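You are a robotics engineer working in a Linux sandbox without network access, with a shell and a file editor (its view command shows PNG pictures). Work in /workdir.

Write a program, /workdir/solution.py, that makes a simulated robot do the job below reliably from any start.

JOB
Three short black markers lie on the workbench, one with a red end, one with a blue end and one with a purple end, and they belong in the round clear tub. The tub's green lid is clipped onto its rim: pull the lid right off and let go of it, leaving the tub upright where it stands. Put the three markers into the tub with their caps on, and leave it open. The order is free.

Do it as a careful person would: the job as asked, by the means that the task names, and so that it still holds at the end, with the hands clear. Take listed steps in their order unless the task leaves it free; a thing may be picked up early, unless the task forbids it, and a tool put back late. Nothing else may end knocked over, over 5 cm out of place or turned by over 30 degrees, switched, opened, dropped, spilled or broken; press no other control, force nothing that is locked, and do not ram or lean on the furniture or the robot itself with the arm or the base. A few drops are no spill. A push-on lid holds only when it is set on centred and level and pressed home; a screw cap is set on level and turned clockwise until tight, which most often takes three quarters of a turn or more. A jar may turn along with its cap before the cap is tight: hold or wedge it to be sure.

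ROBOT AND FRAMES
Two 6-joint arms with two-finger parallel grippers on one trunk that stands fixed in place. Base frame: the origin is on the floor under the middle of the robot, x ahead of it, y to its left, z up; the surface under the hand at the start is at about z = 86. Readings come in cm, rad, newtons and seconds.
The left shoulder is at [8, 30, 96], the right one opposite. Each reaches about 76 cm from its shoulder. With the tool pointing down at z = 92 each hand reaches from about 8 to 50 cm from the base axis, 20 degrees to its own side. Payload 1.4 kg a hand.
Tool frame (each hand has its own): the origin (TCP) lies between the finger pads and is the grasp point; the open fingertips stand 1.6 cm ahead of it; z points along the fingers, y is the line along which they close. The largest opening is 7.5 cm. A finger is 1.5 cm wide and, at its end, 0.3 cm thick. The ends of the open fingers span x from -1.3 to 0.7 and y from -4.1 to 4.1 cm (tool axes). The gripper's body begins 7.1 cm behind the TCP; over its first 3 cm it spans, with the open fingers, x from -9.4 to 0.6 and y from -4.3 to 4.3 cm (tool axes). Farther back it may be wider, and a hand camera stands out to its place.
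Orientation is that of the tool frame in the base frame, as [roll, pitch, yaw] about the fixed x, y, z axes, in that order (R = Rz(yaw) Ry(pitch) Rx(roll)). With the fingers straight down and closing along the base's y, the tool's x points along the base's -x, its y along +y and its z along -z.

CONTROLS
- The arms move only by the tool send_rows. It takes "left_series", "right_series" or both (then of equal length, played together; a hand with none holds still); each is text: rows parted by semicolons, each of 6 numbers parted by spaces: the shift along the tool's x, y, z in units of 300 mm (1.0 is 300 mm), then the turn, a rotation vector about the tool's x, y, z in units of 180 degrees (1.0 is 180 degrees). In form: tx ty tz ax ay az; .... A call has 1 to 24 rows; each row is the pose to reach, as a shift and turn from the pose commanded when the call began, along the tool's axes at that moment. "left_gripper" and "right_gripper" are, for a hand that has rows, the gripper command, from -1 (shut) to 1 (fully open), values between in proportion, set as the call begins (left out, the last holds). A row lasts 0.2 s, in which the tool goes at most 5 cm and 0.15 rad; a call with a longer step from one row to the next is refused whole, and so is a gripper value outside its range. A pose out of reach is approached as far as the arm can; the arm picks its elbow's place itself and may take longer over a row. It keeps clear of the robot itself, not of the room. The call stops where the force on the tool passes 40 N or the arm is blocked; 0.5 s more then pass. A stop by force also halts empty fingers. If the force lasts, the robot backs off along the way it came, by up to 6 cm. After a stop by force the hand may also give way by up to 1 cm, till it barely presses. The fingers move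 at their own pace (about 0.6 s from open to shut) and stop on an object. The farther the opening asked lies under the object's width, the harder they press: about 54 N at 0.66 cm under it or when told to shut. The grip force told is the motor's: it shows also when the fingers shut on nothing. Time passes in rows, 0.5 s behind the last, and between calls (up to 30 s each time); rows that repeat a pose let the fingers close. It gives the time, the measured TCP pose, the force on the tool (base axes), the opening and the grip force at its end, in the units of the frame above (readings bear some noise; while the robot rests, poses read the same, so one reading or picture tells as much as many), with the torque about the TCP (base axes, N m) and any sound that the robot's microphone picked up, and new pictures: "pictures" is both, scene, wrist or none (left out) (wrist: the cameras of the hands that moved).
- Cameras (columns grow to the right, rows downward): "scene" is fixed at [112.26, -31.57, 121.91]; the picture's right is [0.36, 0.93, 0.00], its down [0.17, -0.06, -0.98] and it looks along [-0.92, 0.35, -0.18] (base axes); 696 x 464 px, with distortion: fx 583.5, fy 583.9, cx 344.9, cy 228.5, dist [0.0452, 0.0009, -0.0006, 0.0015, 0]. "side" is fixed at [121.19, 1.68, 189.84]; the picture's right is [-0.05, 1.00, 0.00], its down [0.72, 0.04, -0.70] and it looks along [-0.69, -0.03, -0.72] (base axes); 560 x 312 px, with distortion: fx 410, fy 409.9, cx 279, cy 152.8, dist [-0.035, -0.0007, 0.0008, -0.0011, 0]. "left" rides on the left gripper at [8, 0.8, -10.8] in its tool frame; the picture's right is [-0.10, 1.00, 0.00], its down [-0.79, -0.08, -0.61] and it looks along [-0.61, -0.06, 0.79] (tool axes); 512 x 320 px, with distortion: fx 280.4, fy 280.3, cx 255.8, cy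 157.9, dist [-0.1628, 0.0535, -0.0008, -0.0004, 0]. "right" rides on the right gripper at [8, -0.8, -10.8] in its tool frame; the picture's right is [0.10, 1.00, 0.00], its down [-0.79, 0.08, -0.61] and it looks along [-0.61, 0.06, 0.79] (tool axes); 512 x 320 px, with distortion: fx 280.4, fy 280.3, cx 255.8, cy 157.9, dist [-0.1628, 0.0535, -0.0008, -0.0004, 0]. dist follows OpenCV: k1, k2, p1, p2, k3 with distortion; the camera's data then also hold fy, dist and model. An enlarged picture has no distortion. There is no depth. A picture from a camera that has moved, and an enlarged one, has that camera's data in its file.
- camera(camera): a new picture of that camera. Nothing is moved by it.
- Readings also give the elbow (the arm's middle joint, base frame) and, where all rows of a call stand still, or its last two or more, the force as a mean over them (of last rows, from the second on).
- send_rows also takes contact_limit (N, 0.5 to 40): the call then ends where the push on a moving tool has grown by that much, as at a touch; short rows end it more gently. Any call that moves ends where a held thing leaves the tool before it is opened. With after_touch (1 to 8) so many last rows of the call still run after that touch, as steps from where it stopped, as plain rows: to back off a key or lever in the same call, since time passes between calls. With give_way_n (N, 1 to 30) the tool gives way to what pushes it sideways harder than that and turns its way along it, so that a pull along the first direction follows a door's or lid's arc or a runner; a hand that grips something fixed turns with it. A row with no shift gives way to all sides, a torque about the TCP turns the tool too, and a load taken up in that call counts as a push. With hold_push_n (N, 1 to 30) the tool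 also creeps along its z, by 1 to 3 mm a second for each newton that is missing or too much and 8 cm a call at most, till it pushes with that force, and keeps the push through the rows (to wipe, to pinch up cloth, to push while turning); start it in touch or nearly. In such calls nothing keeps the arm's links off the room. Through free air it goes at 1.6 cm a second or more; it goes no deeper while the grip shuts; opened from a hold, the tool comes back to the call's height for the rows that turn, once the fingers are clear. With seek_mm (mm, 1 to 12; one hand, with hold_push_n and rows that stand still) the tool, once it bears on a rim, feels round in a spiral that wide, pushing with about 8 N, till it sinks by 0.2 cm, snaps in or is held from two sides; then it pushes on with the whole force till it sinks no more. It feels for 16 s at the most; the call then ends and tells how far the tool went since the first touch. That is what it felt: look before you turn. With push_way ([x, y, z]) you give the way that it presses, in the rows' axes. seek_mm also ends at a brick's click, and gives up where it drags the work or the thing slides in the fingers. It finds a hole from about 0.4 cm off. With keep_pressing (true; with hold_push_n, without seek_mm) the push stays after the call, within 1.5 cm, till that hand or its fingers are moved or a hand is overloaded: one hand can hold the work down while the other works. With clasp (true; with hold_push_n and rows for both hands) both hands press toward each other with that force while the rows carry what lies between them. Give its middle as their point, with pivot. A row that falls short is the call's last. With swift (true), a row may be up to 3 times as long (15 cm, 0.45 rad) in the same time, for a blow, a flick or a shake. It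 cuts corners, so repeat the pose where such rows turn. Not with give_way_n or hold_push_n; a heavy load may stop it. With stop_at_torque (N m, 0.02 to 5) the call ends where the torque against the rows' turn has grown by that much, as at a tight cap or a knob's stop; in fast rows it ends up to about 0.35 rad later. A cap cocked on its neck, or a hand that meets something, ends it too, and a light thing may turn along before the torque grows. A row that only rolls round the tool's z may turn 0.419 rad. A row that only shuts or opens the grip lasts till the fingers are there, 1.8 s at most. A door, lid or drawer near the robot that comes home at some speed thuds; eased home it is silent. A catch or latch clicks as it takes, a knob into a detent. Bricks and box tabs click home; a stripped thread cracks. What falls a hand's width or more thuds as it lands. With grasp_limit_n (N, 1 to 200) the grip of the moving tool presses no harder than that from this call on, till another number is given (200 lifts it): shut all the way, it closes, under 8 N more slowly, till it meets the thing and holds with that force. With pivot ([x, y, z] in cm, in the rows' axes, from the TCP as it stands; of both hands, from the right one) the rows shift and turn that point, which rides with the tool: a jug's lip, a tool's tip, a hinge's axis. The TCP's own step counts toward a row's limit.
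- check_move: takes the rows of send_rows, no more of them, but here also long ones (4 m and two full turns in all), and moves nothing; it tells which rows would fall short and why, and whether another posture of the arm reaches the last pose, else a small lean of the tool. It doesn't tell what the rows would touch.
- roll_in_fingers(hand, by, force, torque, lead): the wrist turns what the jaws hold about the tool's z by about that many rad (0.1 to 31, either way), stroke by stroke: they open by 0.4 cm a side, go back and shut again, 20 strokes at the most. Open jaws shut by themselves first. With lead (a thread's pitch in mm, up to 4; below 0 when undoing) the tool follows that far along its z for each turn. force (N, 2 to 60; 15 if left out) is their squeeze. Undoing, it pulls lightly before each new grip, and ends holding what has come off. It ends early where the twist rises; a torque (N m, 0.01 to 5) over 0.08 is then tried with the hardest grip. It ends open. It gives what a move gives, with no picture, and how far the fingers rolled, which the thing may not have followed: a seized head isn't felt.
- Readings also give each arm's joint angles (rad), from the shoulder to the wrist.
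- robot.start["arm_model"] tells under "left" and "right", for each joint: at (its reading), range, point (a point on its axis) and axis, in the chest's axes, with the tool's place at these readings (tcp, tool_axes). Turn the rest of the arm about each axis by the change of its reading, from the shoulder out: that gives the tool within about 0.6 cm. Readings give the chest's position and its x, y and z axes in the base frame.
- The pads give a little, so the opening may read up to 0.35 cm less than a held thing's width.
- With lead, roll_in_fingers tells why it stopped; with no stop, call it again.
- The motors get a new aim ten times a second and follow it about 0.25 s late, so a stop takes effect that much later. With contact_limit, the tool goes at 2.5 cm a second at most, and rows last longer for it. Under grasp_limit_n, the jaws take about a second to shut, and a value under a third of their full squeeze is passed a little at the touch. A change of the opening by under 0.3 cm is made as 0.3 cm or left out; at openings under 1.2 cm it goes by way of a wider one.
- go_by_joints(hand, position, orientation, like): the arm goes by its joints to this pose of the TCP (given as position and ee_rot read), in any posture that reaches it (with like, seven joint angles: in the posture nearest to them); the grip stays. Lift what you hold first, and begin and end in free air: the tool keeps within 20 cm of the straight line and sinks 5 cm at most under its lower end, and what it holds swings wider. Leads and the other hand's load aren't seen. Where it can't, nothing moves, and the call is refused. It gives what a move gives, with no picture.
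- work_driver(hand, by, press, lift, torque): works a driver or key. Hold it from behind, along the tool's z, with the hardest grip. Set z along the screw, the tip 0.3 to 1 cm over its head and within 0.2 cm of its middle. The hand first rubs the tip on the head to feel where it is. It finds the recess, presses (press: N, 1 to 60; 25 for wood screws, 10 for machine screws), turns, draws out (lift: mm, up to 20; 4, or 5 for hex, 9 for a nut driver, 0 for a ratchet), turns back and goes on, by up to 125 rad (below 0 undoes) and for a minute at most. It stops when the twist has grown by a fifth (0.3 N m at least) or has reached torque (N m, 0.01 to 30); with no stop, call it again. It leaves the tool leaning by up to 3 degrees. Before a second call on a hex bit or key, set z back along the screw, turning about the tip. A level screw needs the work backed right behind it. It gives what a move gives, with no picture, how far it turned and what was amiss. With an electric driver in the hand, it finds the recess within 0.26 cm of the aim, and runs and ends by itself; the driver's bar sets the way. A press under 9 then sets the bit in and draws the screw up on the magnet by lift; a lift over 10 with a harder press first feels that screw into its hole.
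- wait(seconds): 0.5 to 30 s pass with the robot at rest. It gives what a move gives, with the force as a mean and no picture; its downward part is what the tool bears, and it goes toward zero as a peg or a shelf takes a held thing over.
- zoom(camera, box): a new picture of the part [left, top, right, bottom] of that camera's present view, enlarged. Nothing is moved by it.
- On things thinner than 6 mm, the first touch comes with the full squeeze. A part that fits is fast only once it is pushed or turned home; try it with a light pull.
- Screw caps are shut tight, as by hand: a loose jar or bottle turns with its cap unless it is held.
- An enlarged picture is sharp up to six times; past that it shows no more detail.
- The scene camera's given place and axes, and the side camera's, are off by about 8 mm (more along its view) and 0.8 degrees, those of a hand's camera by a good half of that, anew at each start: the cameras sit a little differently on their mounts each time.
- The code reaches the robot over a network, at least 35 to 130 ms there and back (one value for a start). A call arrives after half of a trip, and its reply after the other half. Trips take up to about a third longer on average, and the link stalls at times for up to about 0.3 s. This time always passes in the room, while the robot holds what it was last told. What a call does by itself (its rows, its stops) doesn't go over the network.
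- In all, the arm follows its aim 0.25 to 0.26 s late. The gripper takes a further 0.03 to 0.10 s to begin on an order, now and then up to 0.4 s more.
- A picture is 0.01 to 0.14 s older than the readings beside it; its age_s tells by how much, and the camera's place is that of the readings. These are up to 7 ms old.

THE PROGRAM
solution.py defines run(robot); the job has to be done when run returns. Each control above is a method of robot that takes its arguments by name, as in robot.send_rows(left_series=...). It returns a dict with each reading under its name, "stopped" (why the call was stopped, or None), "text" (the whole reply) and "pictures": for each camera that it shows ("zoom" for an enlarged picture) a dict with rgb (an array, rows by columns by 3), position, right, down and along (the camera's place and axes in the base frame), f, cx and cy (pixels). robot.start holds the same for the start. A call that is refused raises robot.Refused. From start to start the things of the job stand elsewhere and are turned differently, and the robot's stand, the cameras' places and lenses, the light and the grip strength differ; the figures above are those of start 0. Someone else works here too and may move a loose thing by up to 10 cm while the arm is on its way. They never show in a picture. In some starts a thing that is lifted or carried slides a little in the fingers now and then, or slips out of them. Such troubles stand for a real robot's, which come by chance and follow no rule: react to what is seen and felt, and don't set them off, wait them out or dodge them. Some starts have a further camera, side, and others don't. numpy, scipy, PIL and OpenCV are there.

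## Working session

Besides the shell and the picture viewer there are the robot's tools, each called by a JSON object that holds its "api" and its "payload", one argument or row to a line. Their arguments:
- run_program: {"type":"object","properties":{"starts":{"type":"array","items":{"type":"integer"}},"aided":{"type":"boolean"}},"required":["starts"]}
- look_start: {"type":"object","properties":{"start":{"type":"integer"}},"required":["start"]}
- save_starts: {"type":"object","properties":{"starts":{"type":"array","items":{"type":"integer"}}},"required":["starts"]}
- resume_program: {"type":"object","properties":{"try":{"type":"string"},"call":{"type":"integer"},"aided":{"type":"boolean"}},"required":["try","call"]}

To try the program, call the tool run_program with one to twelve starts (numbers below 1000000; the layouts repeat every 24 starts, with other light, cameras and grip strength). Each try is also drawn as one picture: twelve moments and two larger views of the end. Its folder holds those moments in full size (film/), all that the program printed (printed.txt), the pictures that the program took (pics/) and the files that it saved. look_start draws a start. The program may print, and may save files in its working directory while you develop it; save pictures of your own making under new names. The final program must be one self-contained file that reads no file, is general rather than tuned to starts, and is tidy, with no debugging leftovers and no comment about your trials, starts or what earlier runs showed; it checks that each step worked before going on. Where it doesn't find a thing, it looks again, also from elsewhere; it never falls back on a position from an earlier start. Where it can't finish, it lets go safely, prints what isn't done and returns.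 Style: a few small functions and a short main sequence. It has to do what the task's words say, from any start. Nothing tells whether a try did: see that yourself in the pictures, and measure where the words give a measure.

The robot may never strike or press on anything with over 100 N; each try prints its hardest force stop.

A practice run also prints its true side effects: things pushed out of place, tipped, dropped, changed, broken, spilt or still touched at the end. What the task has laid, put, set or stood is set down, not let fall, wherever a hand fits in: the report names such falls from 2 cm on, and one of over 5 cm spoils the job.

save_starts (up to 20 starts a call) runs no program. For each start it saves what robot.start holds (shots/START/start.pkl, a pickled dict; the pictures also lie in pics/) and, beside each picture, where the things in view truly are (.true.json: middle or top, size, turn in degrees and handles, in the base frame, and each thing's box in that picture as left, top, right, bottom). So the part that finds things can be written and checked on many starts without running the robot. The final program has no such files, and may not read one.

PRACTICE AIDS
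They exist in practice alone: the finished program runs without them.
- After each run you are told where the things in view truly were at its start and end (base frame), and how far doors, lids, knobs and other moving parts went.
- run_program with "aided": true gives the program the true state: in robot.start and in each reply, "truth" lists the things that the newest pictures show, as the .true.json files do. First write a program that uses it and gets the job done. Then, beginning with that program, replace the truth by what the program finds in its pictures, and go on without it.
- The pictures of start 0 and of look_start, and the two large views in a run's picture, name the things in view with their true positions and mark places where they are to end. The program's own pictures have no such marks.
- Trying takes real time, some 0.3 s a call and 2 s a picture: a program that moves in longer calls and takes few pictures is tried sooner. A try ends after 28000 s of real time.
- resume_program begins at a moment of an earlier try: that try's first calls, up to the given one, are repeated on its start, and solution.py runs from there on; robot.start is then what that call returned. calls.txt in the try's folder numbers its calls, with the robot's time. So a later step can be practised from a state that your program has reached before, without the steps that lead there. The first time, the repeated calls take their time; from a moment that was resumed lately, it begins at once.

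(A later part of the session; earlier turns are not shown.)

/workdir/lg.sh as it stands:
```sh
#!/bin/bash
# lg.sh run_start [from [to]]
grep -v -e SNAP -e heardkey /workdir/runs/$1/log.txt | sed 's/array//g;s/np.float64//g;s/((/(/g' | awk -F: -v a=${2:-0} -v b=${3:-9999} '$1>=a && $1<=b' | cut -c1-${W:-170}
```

```bash
cd /workdir && ls src runs | tail -14 | tr '\n' ' '; echo; ./lg.sh 032_start3 66 100 | sed 's/|tub\[.*//' | cut -c1-150; echo ======; ./lg.sh 032_start15 58 135 | sed 's/|tub\[.*//' | grep -v ': m\[' | cut -c1-170
```

```text
031_start10 032_start15 032_start3 032_start6 032_start9  src: a_core.py b_view.py c_lid.py d_tub.py e_marker.py f_open.py g_stow.py 
66: m[-0.4 0 -0.3]|r[49.3 -13.9 107.2] a[20 61 0] f[-5 -2 -5] o0.0
67: see None
68: m[-0.1 -0 0.4]|r[49 -13.8 106.5] a[21 62 -0] f[6 2 3] o0.0
69: see_tub ([60.3 -9.4 97.5]) 'true' ([60 -9.3 97 ]))
70: m[-0.1 -0.2 -0.6]|r[31.1 -7.8 105.6] a[16 73 0] f[5 4 4] o0.0
71: see_markers [([52.4 12.5 88 ]) 1 ([52.3 13 86.9]))]
71: choose_grasp ([52.4 12.5 88 ]) ('left' -1 64 0 0))
72: m[-0.1 -0.1 -0.1]|r[30.1 -7.9 104.1] a[-0 73 0] f[3 2 1] o0.0
73: free_spot [49 7.5 86 ]
74: m[0.2 0.3 -0.3]|r[30.8 -32.3 103.3] a[0 72 0] f[3 2 4] o0.0
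75: m[-0.6 -0 -0.1]|l[46.3 12.4 102.5] a[0 64 -0] f[-6 3 -4] o3.1
76: m[0.3 -0.1 0.1]|l[45.4 12.5 97.3] a[1 64 0] f[4 -3 2] o5.5
77: see_markers [([52.9 0.1 86.2]) 1 ([52.3 0 86.9])) ([58.6 6.4 86.7]) 0 ([58.3 6 86.9])) ([52 13.4 87.1]) 1 ([52.3 13 86.9]))]
79: m[0 0.2 0.1]|l[49.8 13.1 91.4] a[1 64 -0] f[0 -0 -1] o3.8
80: see_markers [([52.6 -0.4 86.2]) 1 ([52.3 0 86.9]))]
80: setback: the marker is not where it was
81: m[-0.2 -0.1 -1.2]|l[50 13.1 103.6] a[0 63 -1] f[-6 4 -4] o3.8
82: m[-0.4 -0.1 -0.5]|l[31.4 32.1 103.5] a[1 71 0] f[3 -1 2] o3.8
83: m[-0.5 0.1 0 ]|r[49.6 -13.8 106.9] a[21 58 0] f[3 -1 3] o0.0
84: see_tub ([60.9 -8.9 97.1]) 'true' ([60 -9.3 97 ]))
85: m[0.6 0.1 0 ]|r[30.4 -8.1 105 ] a[16 75 0] f[-1 -2 -3] o0.0
86: see_markers []
87: m[-0.2 -0 -0.3]|r[31.2 -32 103.3] a[1 71 0] f[2 1 1] o0.0
88: m[0.4 0.1 -0.4]|l[30.6 12.9 105.4] a[-12 74 -1] f[-2 3 -2] o0.0
89: see_markers [([53.3 14.2 86.7]) 1 ([52.3 13 86.9]))]
89: choose_grasp ([53.3 14.2 86.7]) ('left' -1 64 0 0))
90: m[-0 -0.2 -0.3]|l[31 32.2 103.3] a[-1 72 -0] f[1 -1 -1] o0.0
91: m[0.4 -0.1 0.1]|r[29.6 -7.9 103.9] a[2 74 1] f[-4 -4 -3] o0.0
92: free_spot [49 7.5 86 ]
93: m[-0 0.1 -0.4]|r[31 -32.1 103.4] a[0 72 0] f[1 1 1] o0.0
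94: m[-0.3 -0.1 0 ]|l[46.9 14.3 102.4] a[0 64 -0] f[-4 2 -2] o0.0
95: m[0.3 -0.1 -0.2]|l[46.2 14.2 96.2] a[1 64 0] f[4 -2 2] o5.5
96: see_markers [([52.8 -0 86.1]) 1 ([52.3 0 86.9])) ([52.2 13.3 86.8]) 2 ([52.3 13 86.9]))]
97: m[-0.1 -0.1 0.1]|l[50.2 13.3 91.1] a[2 64 0] f[-3 0 0] o3.8
98: see_markers [([52.7 -0.2 86.2]) 1 ([52.3 0 86.9]))]
98: setback: the marker is not where it was
99: m[-0 0 -0.9]|l[50.2 13.3 103.3] a[1 63 -0] f[-6 3 -3] o3.8
100: m[-0.4 -0 -0.5]|l[31.4 32 103.5] a[-1 71 -0] f[2 -0 2] o3.8
======
60: see ([53.4 -11.7 95.4]) ([2 1]))
63: see ([53.4 -11.5 95.5]) ([2 1]))
73: grip right 1.01 19.9
79: STOP stopped in row 8 (right hand): the held thing left the tool; the comma
79: setback: stopped in row 8 (right hand): the held thing left the tool
84: see ([85.7 36.2 86.3]) ([24 3]))
86: see_tub ([53.3 -11.1 96 ]) 'true' ([53.4 -10.8 97 ]))
88: see_markers [([57.7 13 83.4]) 1 ([57.3 13 86.9]))]
88: choose_grasp ([57.7 13 83.4]) ('left' -1 64 0 0))
90: free_spot [50 4.5 86 ]
94: see_markers [([57.1 12.7 86.9]) -1 ([57.3 13 86.9])) ([57.1 -0.6 86.8]) -1 ([57.3 0 86.9]))]
96: see_markers [([57 12.9 86.9]) -1 ([57.3 13 86.9])) ([57 -0.3 86.8]) -2 ([57.3 0 86.9]))]
101: pregrip 0 [57.6 13 87.8] [-2 0 3] mk [57.3 13 86.9] tub [53.4 -10.8 91.5] 0
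102: grip left 1.61 10.4
111: pregrip 3.8 [50.6 4.4 87.9] [3 -2 7] mk [50.1 4.5 86.9] tub [53.4 -10.8 91.5] 0
112: grip left 3.82 0.1
117: see_tub ([53.3 -11.2 95.9]) 'true' ([53.4 -10.8 97 ]))
119: see_markers []
122: see_markers []
124: see_markers [([57.8 -1 86.1]) -2 ([57.3 0 86.9])) ([64.3 5 86 ]) -2 ([63.3 6 86.9])) ([49.7 3.8 87.1]) -4 ([50.1 4.1 86.8]))]
124: choose_grasp ([49.7 3.8 87.1]) ('right' -1 56 10 0))
127: free_spot [46.2 3.2 86 ]
130: see_markers [([50.8 3 85.6]) 3 ([50.1 4.1 86.8]))]
133: see_markers []
133: setback: the marker is not where it was
```

```bash
cd /workdir && ls && wc -l src/*.py && cat src/a_core.py
```

```text
cl.sh
dev.py
dv.py
e1.py
e2.py
e3.py
e4.py
e5.py
e6.py
e7.py
e8.py
exp.py
harness.py
ident.py
kin.py
lg.sh
lib.py
mk.py
mk.sh
mont.py
pics
runs
shots
show.py
solution.py
src
start0
t1.py
t10.py
t11.py
t12.py
t13.py
t14.py
t15.py
t16.py
t17.py
t18.py
t19.py
t2.py
t20.py
t21.py
t3.py
t4.py
t5.py
t6.py
t7.py
t8.py
t9.py
truth.py
v
vis.py
x1.py
x10.py
x2.py
x3.py
x4.py
x5.py
x6.py
x7.py
x8.py
x9.py
  241 src/a_core.py
  104 src/b_view.py
  103 src/c_lid.py
   52 src/d_tub.py
  121 src/e_marker.py
  259 src/f_open.py
  224 src/g_stow.py
 1104 total
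"""Pull the lid off the tub, lay it aside and put the three markers in.

Lengths are in cm, forces in N; headings and pitches are in degrees.
"""
import contextlib
import itertools
import re
from collections import namedtuple
from functools import cache, partial

import cv2
import numpy as np
from scipy.optimize import least_squares
from scipy.spatial.transform import Rotation

HANDS = ("left", "right")
UP = np.array([0.0, 0.0, 1.0])
STILL = np.zeros(3)
TABLE = 86.0
TUB_RIM, TUB_FOOT, TUB_HEIGHT = 5.4, 5.0, 10.9
LID_RADIUS, LID_HEIGHT = 5.85, 1.1
RIM_LEVEL = TABLE + TUB_HEIGHT
LID_LEVEL = RIM_LEVEL - 0.25
TRAVEL_LEVEL = RIM_LEVEL + 5.5
MARKER_LENGTH, MARKER_RADIUS = 8.25, 0.85
FULL_OPENING = 7.5
FINGERTIP = np.array([0.1, 0.0, 1.55])
JOINTS = [0, 1, 3, 4, 5, 6]
JOINT_MARGIN = np.array([0.1, 0.1, 0.7, 0.12, 0.22, 0.1])
JOINT_STIFFNESS = np.array([8000.0] * 3 + [1000.0] * 3)  # N cm / rad
JOINT_PLAY = np.array([3.5, 11, 7, 6, 5, 5]) / 1000  # rad by which friction holds a joint back


class Setback(Exception):
    """A step did not go as planned."""


@contextlib.contextmanager
def trying():
    """Let a step fail, so that the caller can look again."""
    try:
        yield
    except Setback as why:
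        print("setback:", why)


# ---------------------------------------------------------------- geometry

def unit(v):
    return v / np.linalg.norm(v, axis=-1, keepdims=True)


def turn(rotvec):
    return Rotation.from_rotvec(rotvec).as_matrix()


def turn_between(a, b):
    return Rotation.from_matrix(b @ a.T).as_rotvec()


def tilt_to(normal, most=1.0):
    """The rotation that leans the vertical toward this normal, by no more than most (rad)."""
    lean = np.cross(UP, unit(normal))
    return turn(lean * min(1, most / (np.linalg.norm(lean) + 1e-9)))


def ahead(heading):
    return np.array([np.cos(np.radians(heading)), np.sin(np.radians(heading)), 0.0])


def heading_of(way):
    return np.degrees(np.arctan2(way[1], way[0]))


def attitude(heading, pitch, roll=0):
    """Tool axes with the fingers along a heading, pitched down, then rolled."""
    return Rotation.from_euler("ZYZ", [heading, 90 + pitch, roll], degrees=True).as_matrix()


def ring(radius, height, start=0.0, end=2 * np.pi, count=40):
    a = np.linspace(start, end, count)
    return np.c_[radius * np.cos(a), radius * np.sin(a), np.full(count, height)]


# ---------------------------------------------------------------- the robot

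class Arm:
    """Kinematics of one arm."""

    def __init__(self, model, chest):
        self.rest, self.limits, self.axes, self.points = (
            np.array(model[key], float)[JOINTS] for key in ("at", "range", "axis", "point"))
        self.points += chest
        self.tcp = np.array(model["tcp"]) + chest
        self.tool = np.array(model["tool_axes"]).T

    def forward(self, angles):
        """The tool's position, axes and Jacobian at these joint angles."""
        rot, shift, joints = np.eye(3), np.zeros(3), []
        for axis, point, angle in zip(self.axes, self.points, angles - self.rest):
            joints.append((rot @ axis, rot @ point + shift))
            step = cv2.Rodrigues(axis * angle)[0]
            shift = shift + rot @ (point - step @ point)
            rot = rot @ step
        position = rot @ self.tcp + shift
        axes, points = map(np.array, zip(*joints))
        return position, rot @ self.tool, np.c_[np.cross(axes, position - points), axes].T

    def solve(self, position, rot):
        """Joint angles for a pose, or None where it is out of reach."""
        angles, weight = self.rest.copy(), np.array([1, 1, 1, 20, 20, 20.0])
        for _ in range(40):
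            p, r, jac = self.forward(angles)
            miss = weight * np.r_[position - p, turn_between(r, rot)]
            if np.linalg.norm(miss) < 0.05:
                return angles
            jac = weight[:, None] * jac
            step = np.linalg.solve(jac.T @ jac + np.eye(6), jac.T @ miss)
            angles = np.clip(angles + step * min(1, 0.4 / np.abs(step).max()), *self.limits.T)
        return None

    def reaches(self, *poses):
        """Whether all these poses keep clear of the joints' ends and of a stretched elbow."""
        for pose in poses:
            angles = self.solve(*pose)
            if angles is None or (np.abs(angles[:, None] - self.limits).min(1) < JOINT_MARGIN).any():
                return False
        return True


class Rig:
    """The robot, commanded in the base frame."""

    def __init__(self, robot):
        self.robot, self.now = robot, dict(robot.start)
        chest = np.array(self.now["chest position"])
        self.arms = {h: Arm(self.now["arm_model"][h], chest) for h in HANDS}
        self.fixed_cameras = [c for c in self.now["pictures"] if c not in HANDS]
        self.aim = {h: self.pose(h)[1] for h in HANDS}
        self.mount = {h: np.zeros(3) for h in HANDS}
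        self.lead = {h: np.zeros(6) for h in HANDS}
        self.held = {}  # how a marker sits in a hand, in the tool's axes
        self.tub = None  # the centre of the rim, where it was last seen
        self.lid_loose = False
        self.stowed = 0

    def call(self, name, **arguments):
        before = {h: self.angles(h) for h in HANDS}
        try:
            reply = getattr(self.robot, name)(**arguments)
        except self.robot.Refused as why:
            raise Setback(f"{name} was refused: {why}") from why
        self.now.update(reply)
        for sound in re.findall("pop|snap", str(reply.get("heard"))):
            self.lid_loose = sound == "pop"
        for hand in HANDS:
            self.lead[hand] = self.lead_for(hand, self.angles(hand) - before[hand], 0.003)
            if reply.get("stopped"):
                self.aim[hand], self.lead[hand] = self.pose(hand)[1], np.zeros(6)
        return reply

    def angles(self, hand):
        return np.array(self.now[hand + "_joint angles"])[JOINTS]

    def jacobian(self, hand):
        return self.arms[hand].forward(self.angles(hand))[2]

    def lead_for(self, hand, change, least):
        """How far the command is ahead of each joint, once they have turned that way."""
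        return np.where(np.abs(change) > least, np.sign(change) * JOINT_PLAY, self.lead[hand])

    def pose(self, hand):
        rot = Rotation.from_euler("xyz", self.now[hand + "_ee_rot"]).as_matrix()
        return np.array(self.now[hand + "_position"]), rot

    def force(self, hand):
        return np.array(self.now[hand + "_wrist_force"])

    def opening(self, hand):
        return self.now[hand + "_opening"]

    def holds(self, hand):
        return self.now[hand + "_gripper_force"] > 4 and self.opening(hand) > 0.5

    def miss(self, hand, goal):
        """The shift and turn from where the hand is to a goal pose."""
        position, rot = self.pose(hand)
        return np.r_[goal[0] - position, turn_between(rot, goal[1])]

    def give(self, hand, force):
        """The shift and turn of the command that make the fingertips push so."""
        jac = self.jacobian(hand)
        wrench = np.r_[force, np.cross(self.pose(hand)[1] @ FINGERTIP, force)]
        return jac @ (jac.T @ wrench / JOINT_STIFFNESS)

    def take_up_play(self, hand, step):
        """What to add to a step so that the joints which reverse start at once."""
        jac = self.jacobian(hand)
        lead = self.lead_for(hand, np.linalg.lstsq(jac, step, rcond=1e-4)[0], 0.001)
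        extra, self.lead[hand] = jac @ (lead - self.lead[hand]), lead
        return extra

    def move(self, steps, pace=3.0, hold=1, opening=None, free=True, **options):
        """Shift and turn the hands, {hand: step}."""
        count = max(np.linalg.norm(s[:3]) / pace + np.linalg.norm(s[3:]) / min(0.11, pace / 15)
                    for s in steps.values())
        count = int(np.clip(np.ceil(count), 1, 24 - hold))
        for hand, step in steps.items():
            extra = self.take_up_play(hand, step) if free else 0
            rows = [extra + step * min(1, (i + 1) / count) for i in range(count + hold)]
            axes = self.aim[hand]
            options[hand + "_series"] = "; ".join(
                " ".join(f"{v:.5f}" for v in np.r_[row[:3] @ axes / 30, row[3:] @ axes / np.pi])
                for row in rows)
            if opening is not None:
                options[hand + "_gripper"] = 2 * opening / FULL_OPENING - 1
            self.aim[hand] = turn(rows[-1][3:]) @ axes
        stopped = self.call("send_rows", **options).get("stopped")
        if stopped:
            raise Setback(stopped.split(";")[0])

    def shift(self, hand, shift, **options):
        self.move({hand: np.r_[shift, STILL]}, **options)

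    def grip(self, hand, opening, hold=2, **options):
        self.shift(hand, STILL, hold=hold, opening=opening, **options)

    def reach(self, hand, goal, within=0.5, tries=4, **options):
        """Go straight to a pose, and make up for what the soft joints fall short."""
        for _ in range(tries):
            self.move({hand: self.miss(hand, goal)}, **options)
            if np.linalg.norm(self.miss(hand, goal) * [1, 1, 1, 5, 5, 5]) < within:
                break

    def look(self, camera):
        view = View(self.call("camera", camera=camera)["pictures"][camera])
        if camera in HANDS:
            view.ride_on(self.pose(camera), self.mount[camera], self.opening(camera))
        return view
```

```bash
cd /workdir && cat src/b_view.py src/c_lid.py src/d_tub.py src/e_marker.py
```

```text
# ---------------------------------------------------------------- pictures

FINGER_HULL = np.array([[0.6, 0, 1.6], [-1.3, 0, 1.0], [-8, 0, -6], [0.6, 0, -6],
                        [0.6, 0.35, 1.6], [0.6, 2.9, -4.5], [0.6, 3.2, -6], [-8, 3.2, -6]])
FINGER_END = np.array([[0.6, 0.75, -1.2], [0.6, 0.53, 0.2], [0.6, 0.3, 1.55], [0.6, 0, 1.55],
                       [-0.3, 0, 1.55], [-0.65, 0, 1.33], [-1.2, 0, 0.68]])
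PALM = np.array([[x, y, -5.2] for x in (0.8, -9) for y in (-7, 0, 7)] +
                [[3.5, y, -8.0] for y in (-7, 0, 7)])


def finger(points, side, opening):
    return (points + [0, opening / 2, 0]) * [1, side, 1]


class View:
    """A picture with its camera; clear marks what the own hand does not hide."""

    def __init__(self, picture):
        self.rgb = picture["rgb"].astype(np.float32)
        self.eye = np.array(picture["position"], float)
        self.axes = np.array([picture[key] for key in ("right", "down", "along")], float)
        self.f = picture["f"]
        self.matrix = np.array([[self.f, 0, picture["cx"]],
                                [0, picture.get("fy", self.f), picture["cy"]], [0, 0, 1.0]])
        self.dist = np.array(picture.get("dist", np.zeros(5)), float)
        self.clear = np.zeros(self.rgb.shape[:2], np.float32)
        self.clear[3:-3, 3:-3] = 1

    def ride_on(self, pose, mount, opening):
        position, rot = pose
        self.eye = self.eye + rot @ mount
        for hull in (finger(FINGER_HULL, -1, opening), finger(FINGER_HULL, 1, opening), PALM):
            self.hide(position + hull @ rot.T)

    def hide(self, points):
        outline = cv2.convexHull(self.project(points).astype(np.int32))
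        cv2.fillConvexPoly(self.clear, outline, 0)
        cv2.polylines(self.clear, [outline], True, 0, 5)

    def project(self, points):
        local = (np.reshape(points, (-1, 3)) - self.eye) @ self.axes.T
        depth = np.maximum(local[:, 2], 0.5 * np.hypot(local[:, 0], local[:, 1]) + 1e-3)
        flat = local[:, :2] / depth[:, None]
        r2 = (flat ** 2).sum(1, keepdims=True)
        bent = flat * (1 + self.dist[0] * r2 + self.dist[1] * r2 ** 2)
        pixels = bent * np.diag(self.matrix)[:2] + self.matrix[:2, 2]
        return pixels.reshape(np.shape(points)[:-1] + (2,))

    def rays(self, pixels):
        flat = cv2.undistortPointsIter(np.reshape(pixels, (-1, 1, 2)).astype(float), self.matrix,
                                       self.dist, None, None, (3, 30, 1e-7))[:, 0]
        return unit(np.c_[flat, np.ones(len(flat))] @ self.axes)

    def on_level(self, pixels, height):
        rays = self.rays(pixels)
        return self.eye + rays * (height - self.eye[2]) / rays[:, 2:]


def sample(image, pixels):
    places = np.reshape(pixels, (-1, pixels.shape[-2], 2)).astype(np.float32)
    return cv2.remap(image, places, None, cv2.INTER_LINEAR).reshape(pixels.shape[:-1] + image.shape[2:])


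def across(view, *curves):
    """The points of these curves, and the picture's unit normals to them."""
    normals = [unit(np.gradient(view.project(c), axis=0)) @ [[0, -1], [1, 0]] for c in curves]
    return np.vstack(curves), np.vstack(normals)


def climb(score, start, spread, count=300, rounds=9):
    """The parameters near start that score best, by rounds of ever closer trials."""
    rng, best, cover = np.random.default_rng(0), np.array(start, float), np.diag(np.square(spread))
    for _ in range(rounds):
        trials = np.vstack([best, rng.multivariate_normal(best, cover, count)])
        elite = trials[np.argsort(-score(trials))[:count // 12]]
        best, cover = elite[0], 0.15 * cover + np.cov(elite.T)
    return best


def densify(line, count):
    """Points along a picture's polyline, with the normals to their left."""
    length = np.r_[0, np.cumsum(np.linalg.norm(np.diff(line, axis=0), axis=1))]
    at = np.linspace(0, length[-1], count)
    points = np.c_[np.interp(at, length, line[:, 0]), np.interp(at, length, line[:, 1])]
    return points, unit(np.gradient(points, axis=0)) @ [[0, -1], [1, 0]]


def mount_error(view, pose):
    """How far the hand camera sits off its given place, from the open fingertips."""
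    position, rot = pose
    light = cv2.GaussianBlur(np.log(view.rgb[..., 0] + 15), (0, 0), 0.8)
    shifts = np.mgrid[-24:24.1:0.5, -24:24.1:0.5].reshape(2, -1).T
    tips, seen = [], []
    for side in (-1, 1):
        end = position + finger(FINGER_END, side, FULL_OPENING) @ rot.T
        points, normals = densify(view.project(end), 50)
        places, out = points + shifts[:, None], -side * normals
        edge = np.tanh(2 * (sample(light, places + out) - sample(light, places - out)))
        tips.append(end[2])
        seen.append(view.project(end[2]) + shifts[edge.mean(1).argmax()])
    fit = least_squares(lambda m: (view.project(np.array(tips) - rot @ m) - seen).ravel(), STILL)
    return fit.x if np.linalg.norm(fit.x) < 1.6 and fit.cost < 4 else None


# ---------------------------------------------------------------- seeing the lid

def greenness(view):
    r, g, b = cv2.GaussianBlur(view.rgb, (0, 0), 0.7).transpose(2, 0, 1)
    return np.where((b > 0.5 * g) & (b < 1.1 * g), (g - r) / (g + r + 30), np.float32(0))


def green_outlines(view):
    """Points round the largest green patches, by a strict and by laxer measures of green."""
    green = cv2.resize(greenness(view), None, fx=3, fy=3)
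    for rank, level in itertools.product((0, 1), (0.15, 0.08, 0.04)):
        blobs = cv2.findContours(np.uint8(green > level), cv2.RETR_EXTERNAL, cv2.CHAIN_APPROX_NONE)[0]
        for blob in sorted(blobs, key=cv2.contourArea, reverse=True)[rank:rank + 1]:
            pixels = (blob[::max(1, len(blob) // 130), 0] - 1.0) / 3
            pixels = pixels[sample(view.clear, pixels) > 0.9]
            if cv2.contourArea(blob) > 1000 and len(pixels) > 40:
                yield pixels


def lid_outline(centre, normal, eye):
    rot = tilt_to(normal)
    x, y, z = (eye - centre) @ rot
    middle, half = np.arctan2(y, x), np.arccos(min(0.999, LID_RADIUS / np.hypot(x, y)))
    end = middle - half + (2 * np.pi if z > LID_HEIGHT / 2 else 0)
    return centre + np.vstack([
        ring(LID_RADIUS, -LID_HEIGHT / 2, middle - half, middle + half),
        ring(LID_RADIUS - 0.03, LID_HEIGHT / 2 - 0.03, middle + half, end)]) @ rot.T


def signed_distance(points, polygon):
    edge, to = np.roll(polygon, -1, 0) - polygon, points[:, None] - polygon
    along = np.clip((to * edge).sum(2) / ((edge ** 2).sum(1) + 1e-9), 0, 1)
    distance = np.linalg.norm(to - along[..., None] * edge, axis=2).min(1)
    crossed = (((to[..., 1] > 0) != (to[..., 1] > edge[:, 1]))
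               & (to[..., 0] < to[..., 1] * edge[:, 0] / (edge[:, 1] + 1e-12)))
    return np.where(crossed.sum(1) % 2, -distance, distance)


def fit_lid(view, pixels, guess):
    """The lid's centre and normal from its outline, and the share of it that fits."""
    rays = view.rays(pixels)
    facing = Rotation.align_vectors([UP], [rays.mean(0)])[0].as_matrix()

    def flat(directions):
        local = unit(directions) @ facing.T
        return view.f * local[:, :2] / np.maximum(local[:, 2:], 0.05)

    def misfit(x):
        outline = lid_outline(x[:3], np.r_[x[3:], 1], view.eye)
        return np.r_[signed_distance(flat(rays), flat(outline - view.eye)),
                     0.1 * (x[:3] - guess), 6 * x[3:]]

    fits = []
    for rise in (0, -1, 1):
        x = np.r_[guess + rise * UP, 0, 0]
        for scale in (30, 4, 1):
            fit = least_squares(misfit, x, loss="cauchy", f_scale=scale,
                                x_scale=[1, 1, 1, 0.1, 0.1], max_nfev=20)
            x = fit.x
        fits.append(fit)
    best = min(fits, key=lambda fit: fit.cost)
    return best.x[:3], unit(np.r_[best.x[3:], 1]), np.mean(np.abs(best.fun[:-5]) < 1.3)


def refine_lid(view, centre, normal):
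    """Lay the lid's edges on the picture's; colour alone fades where the lid is seen aslant."""
    rot = tilt_to(normal)
    x, y, z = (view.eye - centre) @ rot
    middle, half = np.arctan2(y, x), np.arccos(min(0.999, LID_RADIUS / np.hypot(x, y)))
    hem = ring(LID_RADIUS, -LID_HEIGHT / 2, middle - half, middle + half, 50)
    near = ring(LID_RADIUS, LID_HEIGHT / 2, middle + half, middle - half, 50)
    far = ring(LID_RADIUS, LID_HEIGHT / 2, middle + half, middle - half + 2 * np.pi, 50)
    curves = [hem[2:-2], np.linspace(hem[-1], near[0], 30)[3:-3],
              (far if z > 2 * LID_HEIGHT else near)[2:-2], np.linspace(near[-1], hem[0], 30)[3:-3]]
    points, inward = across(view, *(centre + c @ rot.T for c in curves))
    shown = sample(view.clear, view.project(points)) > 0.9
    spokes, inward = points[shown] - centre, inward[shown]
    tones, green = np.sqrt(cv2.GaussianBlur(view.rgb, (0, 0), 0.6) + 5), greenness(view)

    def score(trials):
        tilts = np.c_[trials[:, 3:], np.zeros(len(trials))]
        pixels = view.project(trials[:, None, :3] + spokes + np.cross(tilts[:, None], spokes))
        step = np.linalg.norm(sample(tones, pixels + inward) - sample(tones, pixels - inward), axis=-1)
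        inside, outside = (np.clip(sample(green, pixels + k * inward), 0, 0.25) for k in (2.5, -2.5))
        return (np.tanh(step / 3) * (0.3 + np.tanh(inside / 0.04)) + 2 * (inside - outside)).mean(1)

    best = climb(score, np.r_[centre, 0, 0], [0.4, 0.4, 0.15, 0.02, 0.02], rounds=12)
    return best[:3], turn(np.r_[best[3:], 0]) @ normal


def see_lid(view, guess=None):
    """The centre and normal of the lid in this view, or None."""
    for pixels in green_outlines(view):
        rays = view.rays(pixels)
        span = np.arccos((rays @ rays.T).min())
        by_size = view.eye + unit(rays.mean(0)) * LID_RADIUS / np.sin(span / 2)
        for start in ([] if guess is None else [guess]) + [by_size]:
            centre, normal, share = fit_lid(view, pixels, start)
            if share > 0.6 and normal[2] > 0.9 and TABLE - 4 < centre[2] < LID_LEVEL + 12:
                return refine_lid(view, centre, normal)
    return None


# ---------------------------------------------------------------- seeing the open tub

EDGE_STEPS = np.array([[0.15], [0.15], [0.18], [0.15], [0.08]])  # foot, side, far rim, side, near rim


def tub_edges(eye, trials, count=24):
    """The tub's edges for each trial (rim centre and tilt), with more plastic on their left."""
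    to = eye - trials[:, :3]
    taper = (TUB_RIM - TUB_FOOT) / TUB_HEIGHT
    middle = np.arctan2(to[:, 1], to[:, 0])[:, None, None]
    half = np.arccos(np.minimum(0.99, (TUB_RIM + taper * to[:, 2]) / np.hypot(*to[:, :2].T)))
    t, one = np.linspace(0.04, 0.96, count), np.ones(count)
    halves = np.array([2 * t - 1, one, 1 - 2 * t, -one, 1 - 2 * t])
    angle = middle + half[:, None, None] * halves + np.outer([0, 0, 2 * np.pi, 0, 0], t)
    depth = TUB_HEIGHT * np.array([one, 1 - t, 0 * t, t, 0 * t]) + 0 * angle
    radius = TUB_RIM - taper * depth
    spokes = np.stack([radius * np.cos(angle), radius * np.sin(angle), -depth], -1)
    tilts = np.c_[trials[:, 3:], np.zeros(len(trials))]
    return trials[:, None, None, :3] + spokes + np.cross(tilts[:, None, None], spokes)


def tub_score(view, width):
    """A measure of how well trials lie on the steps from wood to paler plastic."""
    light = np.log(cv2.GaussianBlur(view.rgb, (0, 0), 0.55 * width) + 20)
    pale = light[..., 2] - light[..., 0]

    def score(trials):
        pixels = view.project(tub_edges(view.eye, trials))
        along = np.gradient(pixels, axis=2)
        inward = width * unit(along) @ [[0, -1], [1, 0]]
        step = sample(pale, pixels + inward) - sample(pale, pixels - inward)
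        shown = sample(view.clear, pixels) * np.linalg.norm(along, axis=-1).clip(0, 5)
        likely = np.tanh(2 * step / EDGE_STEPS) / (1 + (0.4 * step / EDGE_STEPS) ** 4)
        return (likely * shown).sum((1, 2)) / (shown.sum((1, 2)) + 100)

    return score


def see_tub(view, guess, radius):
    """The centre of the open tub's rim, within the radius of a guess, or None."""
    coarse, fine = tub_score(view, 4), tub_score(view, 2)
    shifts = np.mgrid[-radius:radius:0.5, -radius:radius:0.5, 0:1].reshape(3, -1).T
    spread, fits = np.array([0.5, 0.5, 0.6, 0.03, 0.03]), []
    for nod in np.outer([-0.09, -0.03, 0.03, 0.09], view.axes[0]):
        rims = view.eye + (np.r_[guess[:2], RIM_LEVEL] + shifts - view.eye) @ turn(nod).T
        trials = np.c_[rims, np.tile(nod[:2], (len(rims), 1))]
        rough = climb(coarse, trials[coarse(trials).argmax()], spread, 150, 6)
        fits.append(climb(fine, rough, spread / 2, 150, 10))
    scores = fine(np.array(fits))
    best = fits[scores.argmax()]
    upright = abs(best[2] - RIM_LEVEL) < 4.5 and np.hypot(*best[3:]) < 0.22
    return best[:3] if upright and scores.max() > 0.3 else None
# ---------------------------------------------------------------- seeing the markers

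Marker = namedtuple("Marker", "centre axis")  # the axis points to the cap
GRIP_DEPTH = 1.05  # how far ahead of the TCP the fingertips take a marker off the bench
CELL = 0.25
BENCH = np.mgrid[20:78:CELL, -60:42:CELL].transpose(1, 2, 0)


def from_above(view, height):
    """The picture laid on a level over the bench, and which cells of it are seen."""
    pixels = view.project(np.dstack([BENCH, np.full(BENCH.shape[:2], height)]))
    return sample(view.rgb, pixels), sample(view.clear, pixels) > 0.9


def dark_bars(view):
    """Middles and headings of dark patches that are about the size of a marker."""
    colours, seen = from_above(view, TABLE + MARKER_RADIUS)
    light = np.where(seen, colours[..., 1], np.median(colours[seen][:, 1])).astype(np.uint8)
    dark = seen * np.clip(1 - light / (cv2.medianBlur(light, 45) + np.float32(10)), 0, 0.7)
    x, y = np.mgrid[-6:6.1:CELL, -6:6.1:CELL]
    headings, answers = np.arange(0, 180, 10), []
    for c, s, _ in map(ahead, headings):
        along, aside = np.abs(c * x + s * y), np.abs(c * y - s * x)
        core = (along < 3.7) & (aside < 0.6)
        around = (along < 6) & (aside < 2.3) & ((along > 5) | (aside > 1.3))
        answers.append(cv2.filter2D(dark, -1, core / core.sum() - around / around.sum()))
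    best = np.max(answers, 0)
    peaks = (best > 0.25) & (best == cv2.dilate(best, np.ones((9, 9))))
    for cell in sorted(zip(*np.nonzero(peaks)), key=lambda cell: -best[cell])[:12]:
        yield BENCH[cell], headings[np.argmax([answer[cell] for answer in answers])]


def marker_score(view, width):
    """A measure of how well trials (centres and axes) lie on a dark marker's outline."""
    light = np.log(cv2.GaussianBlur(view.rgb[..., :2].min(2), (0, 0), 0.5 * width) + 25)
    t, one = np.linspace(-1, 1, 14), np.ones(14)
    along = np.r_[0.9 * t, one, 0.9 * t, -one][:, None] * (MARKER_LENGTH / 2 - 0.05)
    aside = np.r_[one, np.sin(1.2 * t), -one, np.sin(1.2 * t)][:, None]
    radius = MARKER_RADIUS - 0.05 + 0.05 * np.sign(along - 0.8) - 0.08 * (np.abs(aside) < 1)

    def score(centres, axes):
        centres, axes = centres[:, None], axes[:, None]
        side = unit(np.cross(axes, view.eye - centres))
        spine = centres + along * axes
        hidden_face = np.sign(((spine - view.eye) * axes).sum(-1, keepdims=True) * along)
        bulge = hidden_face * np.sqrt(1 - aside ** 2) * np.cross(side, axes)
        pixels = view.project(spine + radius * (aside * side + bulge))
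        inward = width * unit(view.project(centres + along.clip(-3, 3) * axes) - pixels)
        step = sample(light, pixels - inward) - sample(light, pixels + inward)
        shown = sample(view.clear, pixels - inward)
        return (np.tanh(step / 0.7) * shown).sum(1) / (shown.sum(1) + 8)

    return score


def fit_marker(view, placing, start, spread, doubt=0.0):
    """The centre and axis that fit best, of those that placing gives, and how well."""
    best = np.array(start, float)
    size = view.f * MARKER_RADIUS / np.linalg.norm(placing(best[None])[0] - view.eye)
    for width, scale in ((0.8 * size, 1), (1 + 0.1 * size, 0.4)):
        score = marker_score(view, width)
        best = climb(lambda trials: score(*placing(trials)) - (doubt * (trials - start) ** 2).sum(1),
                     best, scale * np.array(spread), 150, 9)
    centres, axes = placing(best[None])
    return centres[0], axes[0], score(centres, axes)[0]


def cap_side(view, centre, axis):
    """1 or -1 for the end that is red, blue or purple while the other is black; else 0."""
    aside = np.outer([-0.4, 0, 0.4], unit(np.cross(axis, view.eye - centre)))
    pixels = view.project(centre + np.linspace(-3.9, 3.9, 24)[:, None, None] * axis + aside)
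    colours = sample(view.rgb, pixels)
    tint = np.log(colours[..., [0, 2]].max(-1) + 20) - np.log(colours[..., 1] + 20)
    contrast = np.percentile(tint[-8:], 65) - np.percentile(tint[:8], 65)
    sign = int(np.sign(contrast))
    black = np.median(colours[::sign or 1][2:12].max(-1)) < 0.45 * np.median(view.rgb[:150, :, 0])
    return sign * (abs(contrast) > 0.07 and black and sample(view.clear, pixels).mean() > 0.9)


def lying(trials):
    return trials[:, :3], np.c_[np.cos(trials[:, 3]), np.sin(trials[:, 3]), np.zeros(len(trials))]


def see_markers(view):
    """The markers that lie on the bench in this view."""
    found = []
    for place, heading in dark_bars(view):
        start = np.r_[place, TABLE + MARKER_RADIUS, np.radians(heading)]
        centre, axis, fit = fit_marker(view, lying, start, [0.7, 0.7, 0.7, 0.1])
        sign = fit > 0.5 and abs(centre[2] - start[2]) < 5 and cap_side(view, centre, axis)
        if sign and all(np.linalg.norm(centre - other.centre) > 1.3 for other in found):
            found.append(Marker(centre, sign * axis))
    return found


def see_held(view, pose, held):
    """How the marker sits in the fingers now, in the tool's axes."""
    def placing(trials):
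        slide, depth, angle, askew = trials.T[..., None]
        axes = unit(np.c_[np.cos(angle), askew, np.sin(angle)])
        return pose[0] + (depth * UP + slide * axes) @ pose[1].T, axes @ pose[1].T

    slide, angle = held.centre[0] / held.axis[0], np.arctan2(held.axis[2], held.axis[0])
    fits = [fit_marker(view, placing, [slide + more, GRIP_DEPTH, angle, 0], [0.6, 0.2, 0.12, 0.06],
                       doubt=[0, 0.3, 0.3, 0.3]) for more in (0, -1.5, 1.5)]
    centre, axis, fit = max(fits, key=lambda fitted: fitted[2])
    if fit < 0.35:
        raise Setback("the marker does not show in the fingers")
    return Marker((centre - pose[0]) @ pose[1], axis @ pose[1])


def free_spot(view, wanted, radius, tub):
    """The place nearest to the wanted one that has bare bench, like that by the tub, all round."""
    colours, seen = from_above(view, TABLE)
    tones = np.log(cv2.blur(colours, (5, 5)) + 20)
    tones -= np.median(tones[seen & (np.linalg.norm(BENCH - (wanted[:2] + tub[:2]) / 2, axis=2) < 12)], 0)
    bare = (np.ptp(tones, axis=2) < 0.15) & (np.abs(tones[..., 1]) < 0.35)
    taken = np.where(seen, ~bare, 0.3) + (np.linalg.norm(BENCH - tub[:2], axis=2) < TUB_RIM + 2)
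    disc = np.hypot(*np.mgrid[-radius:radius:CELL, -radius:radius:CELL]) < radius
    cost = 100 * cv2.filter2D(taken, -1, disc / disc.sum()) + np.linalg.norm(BENCH - wanted[:2], axis=2)
    return np.r_[BENCH[np.unravel_index(cost.argmin(), cost.shape)], TABLE]
```

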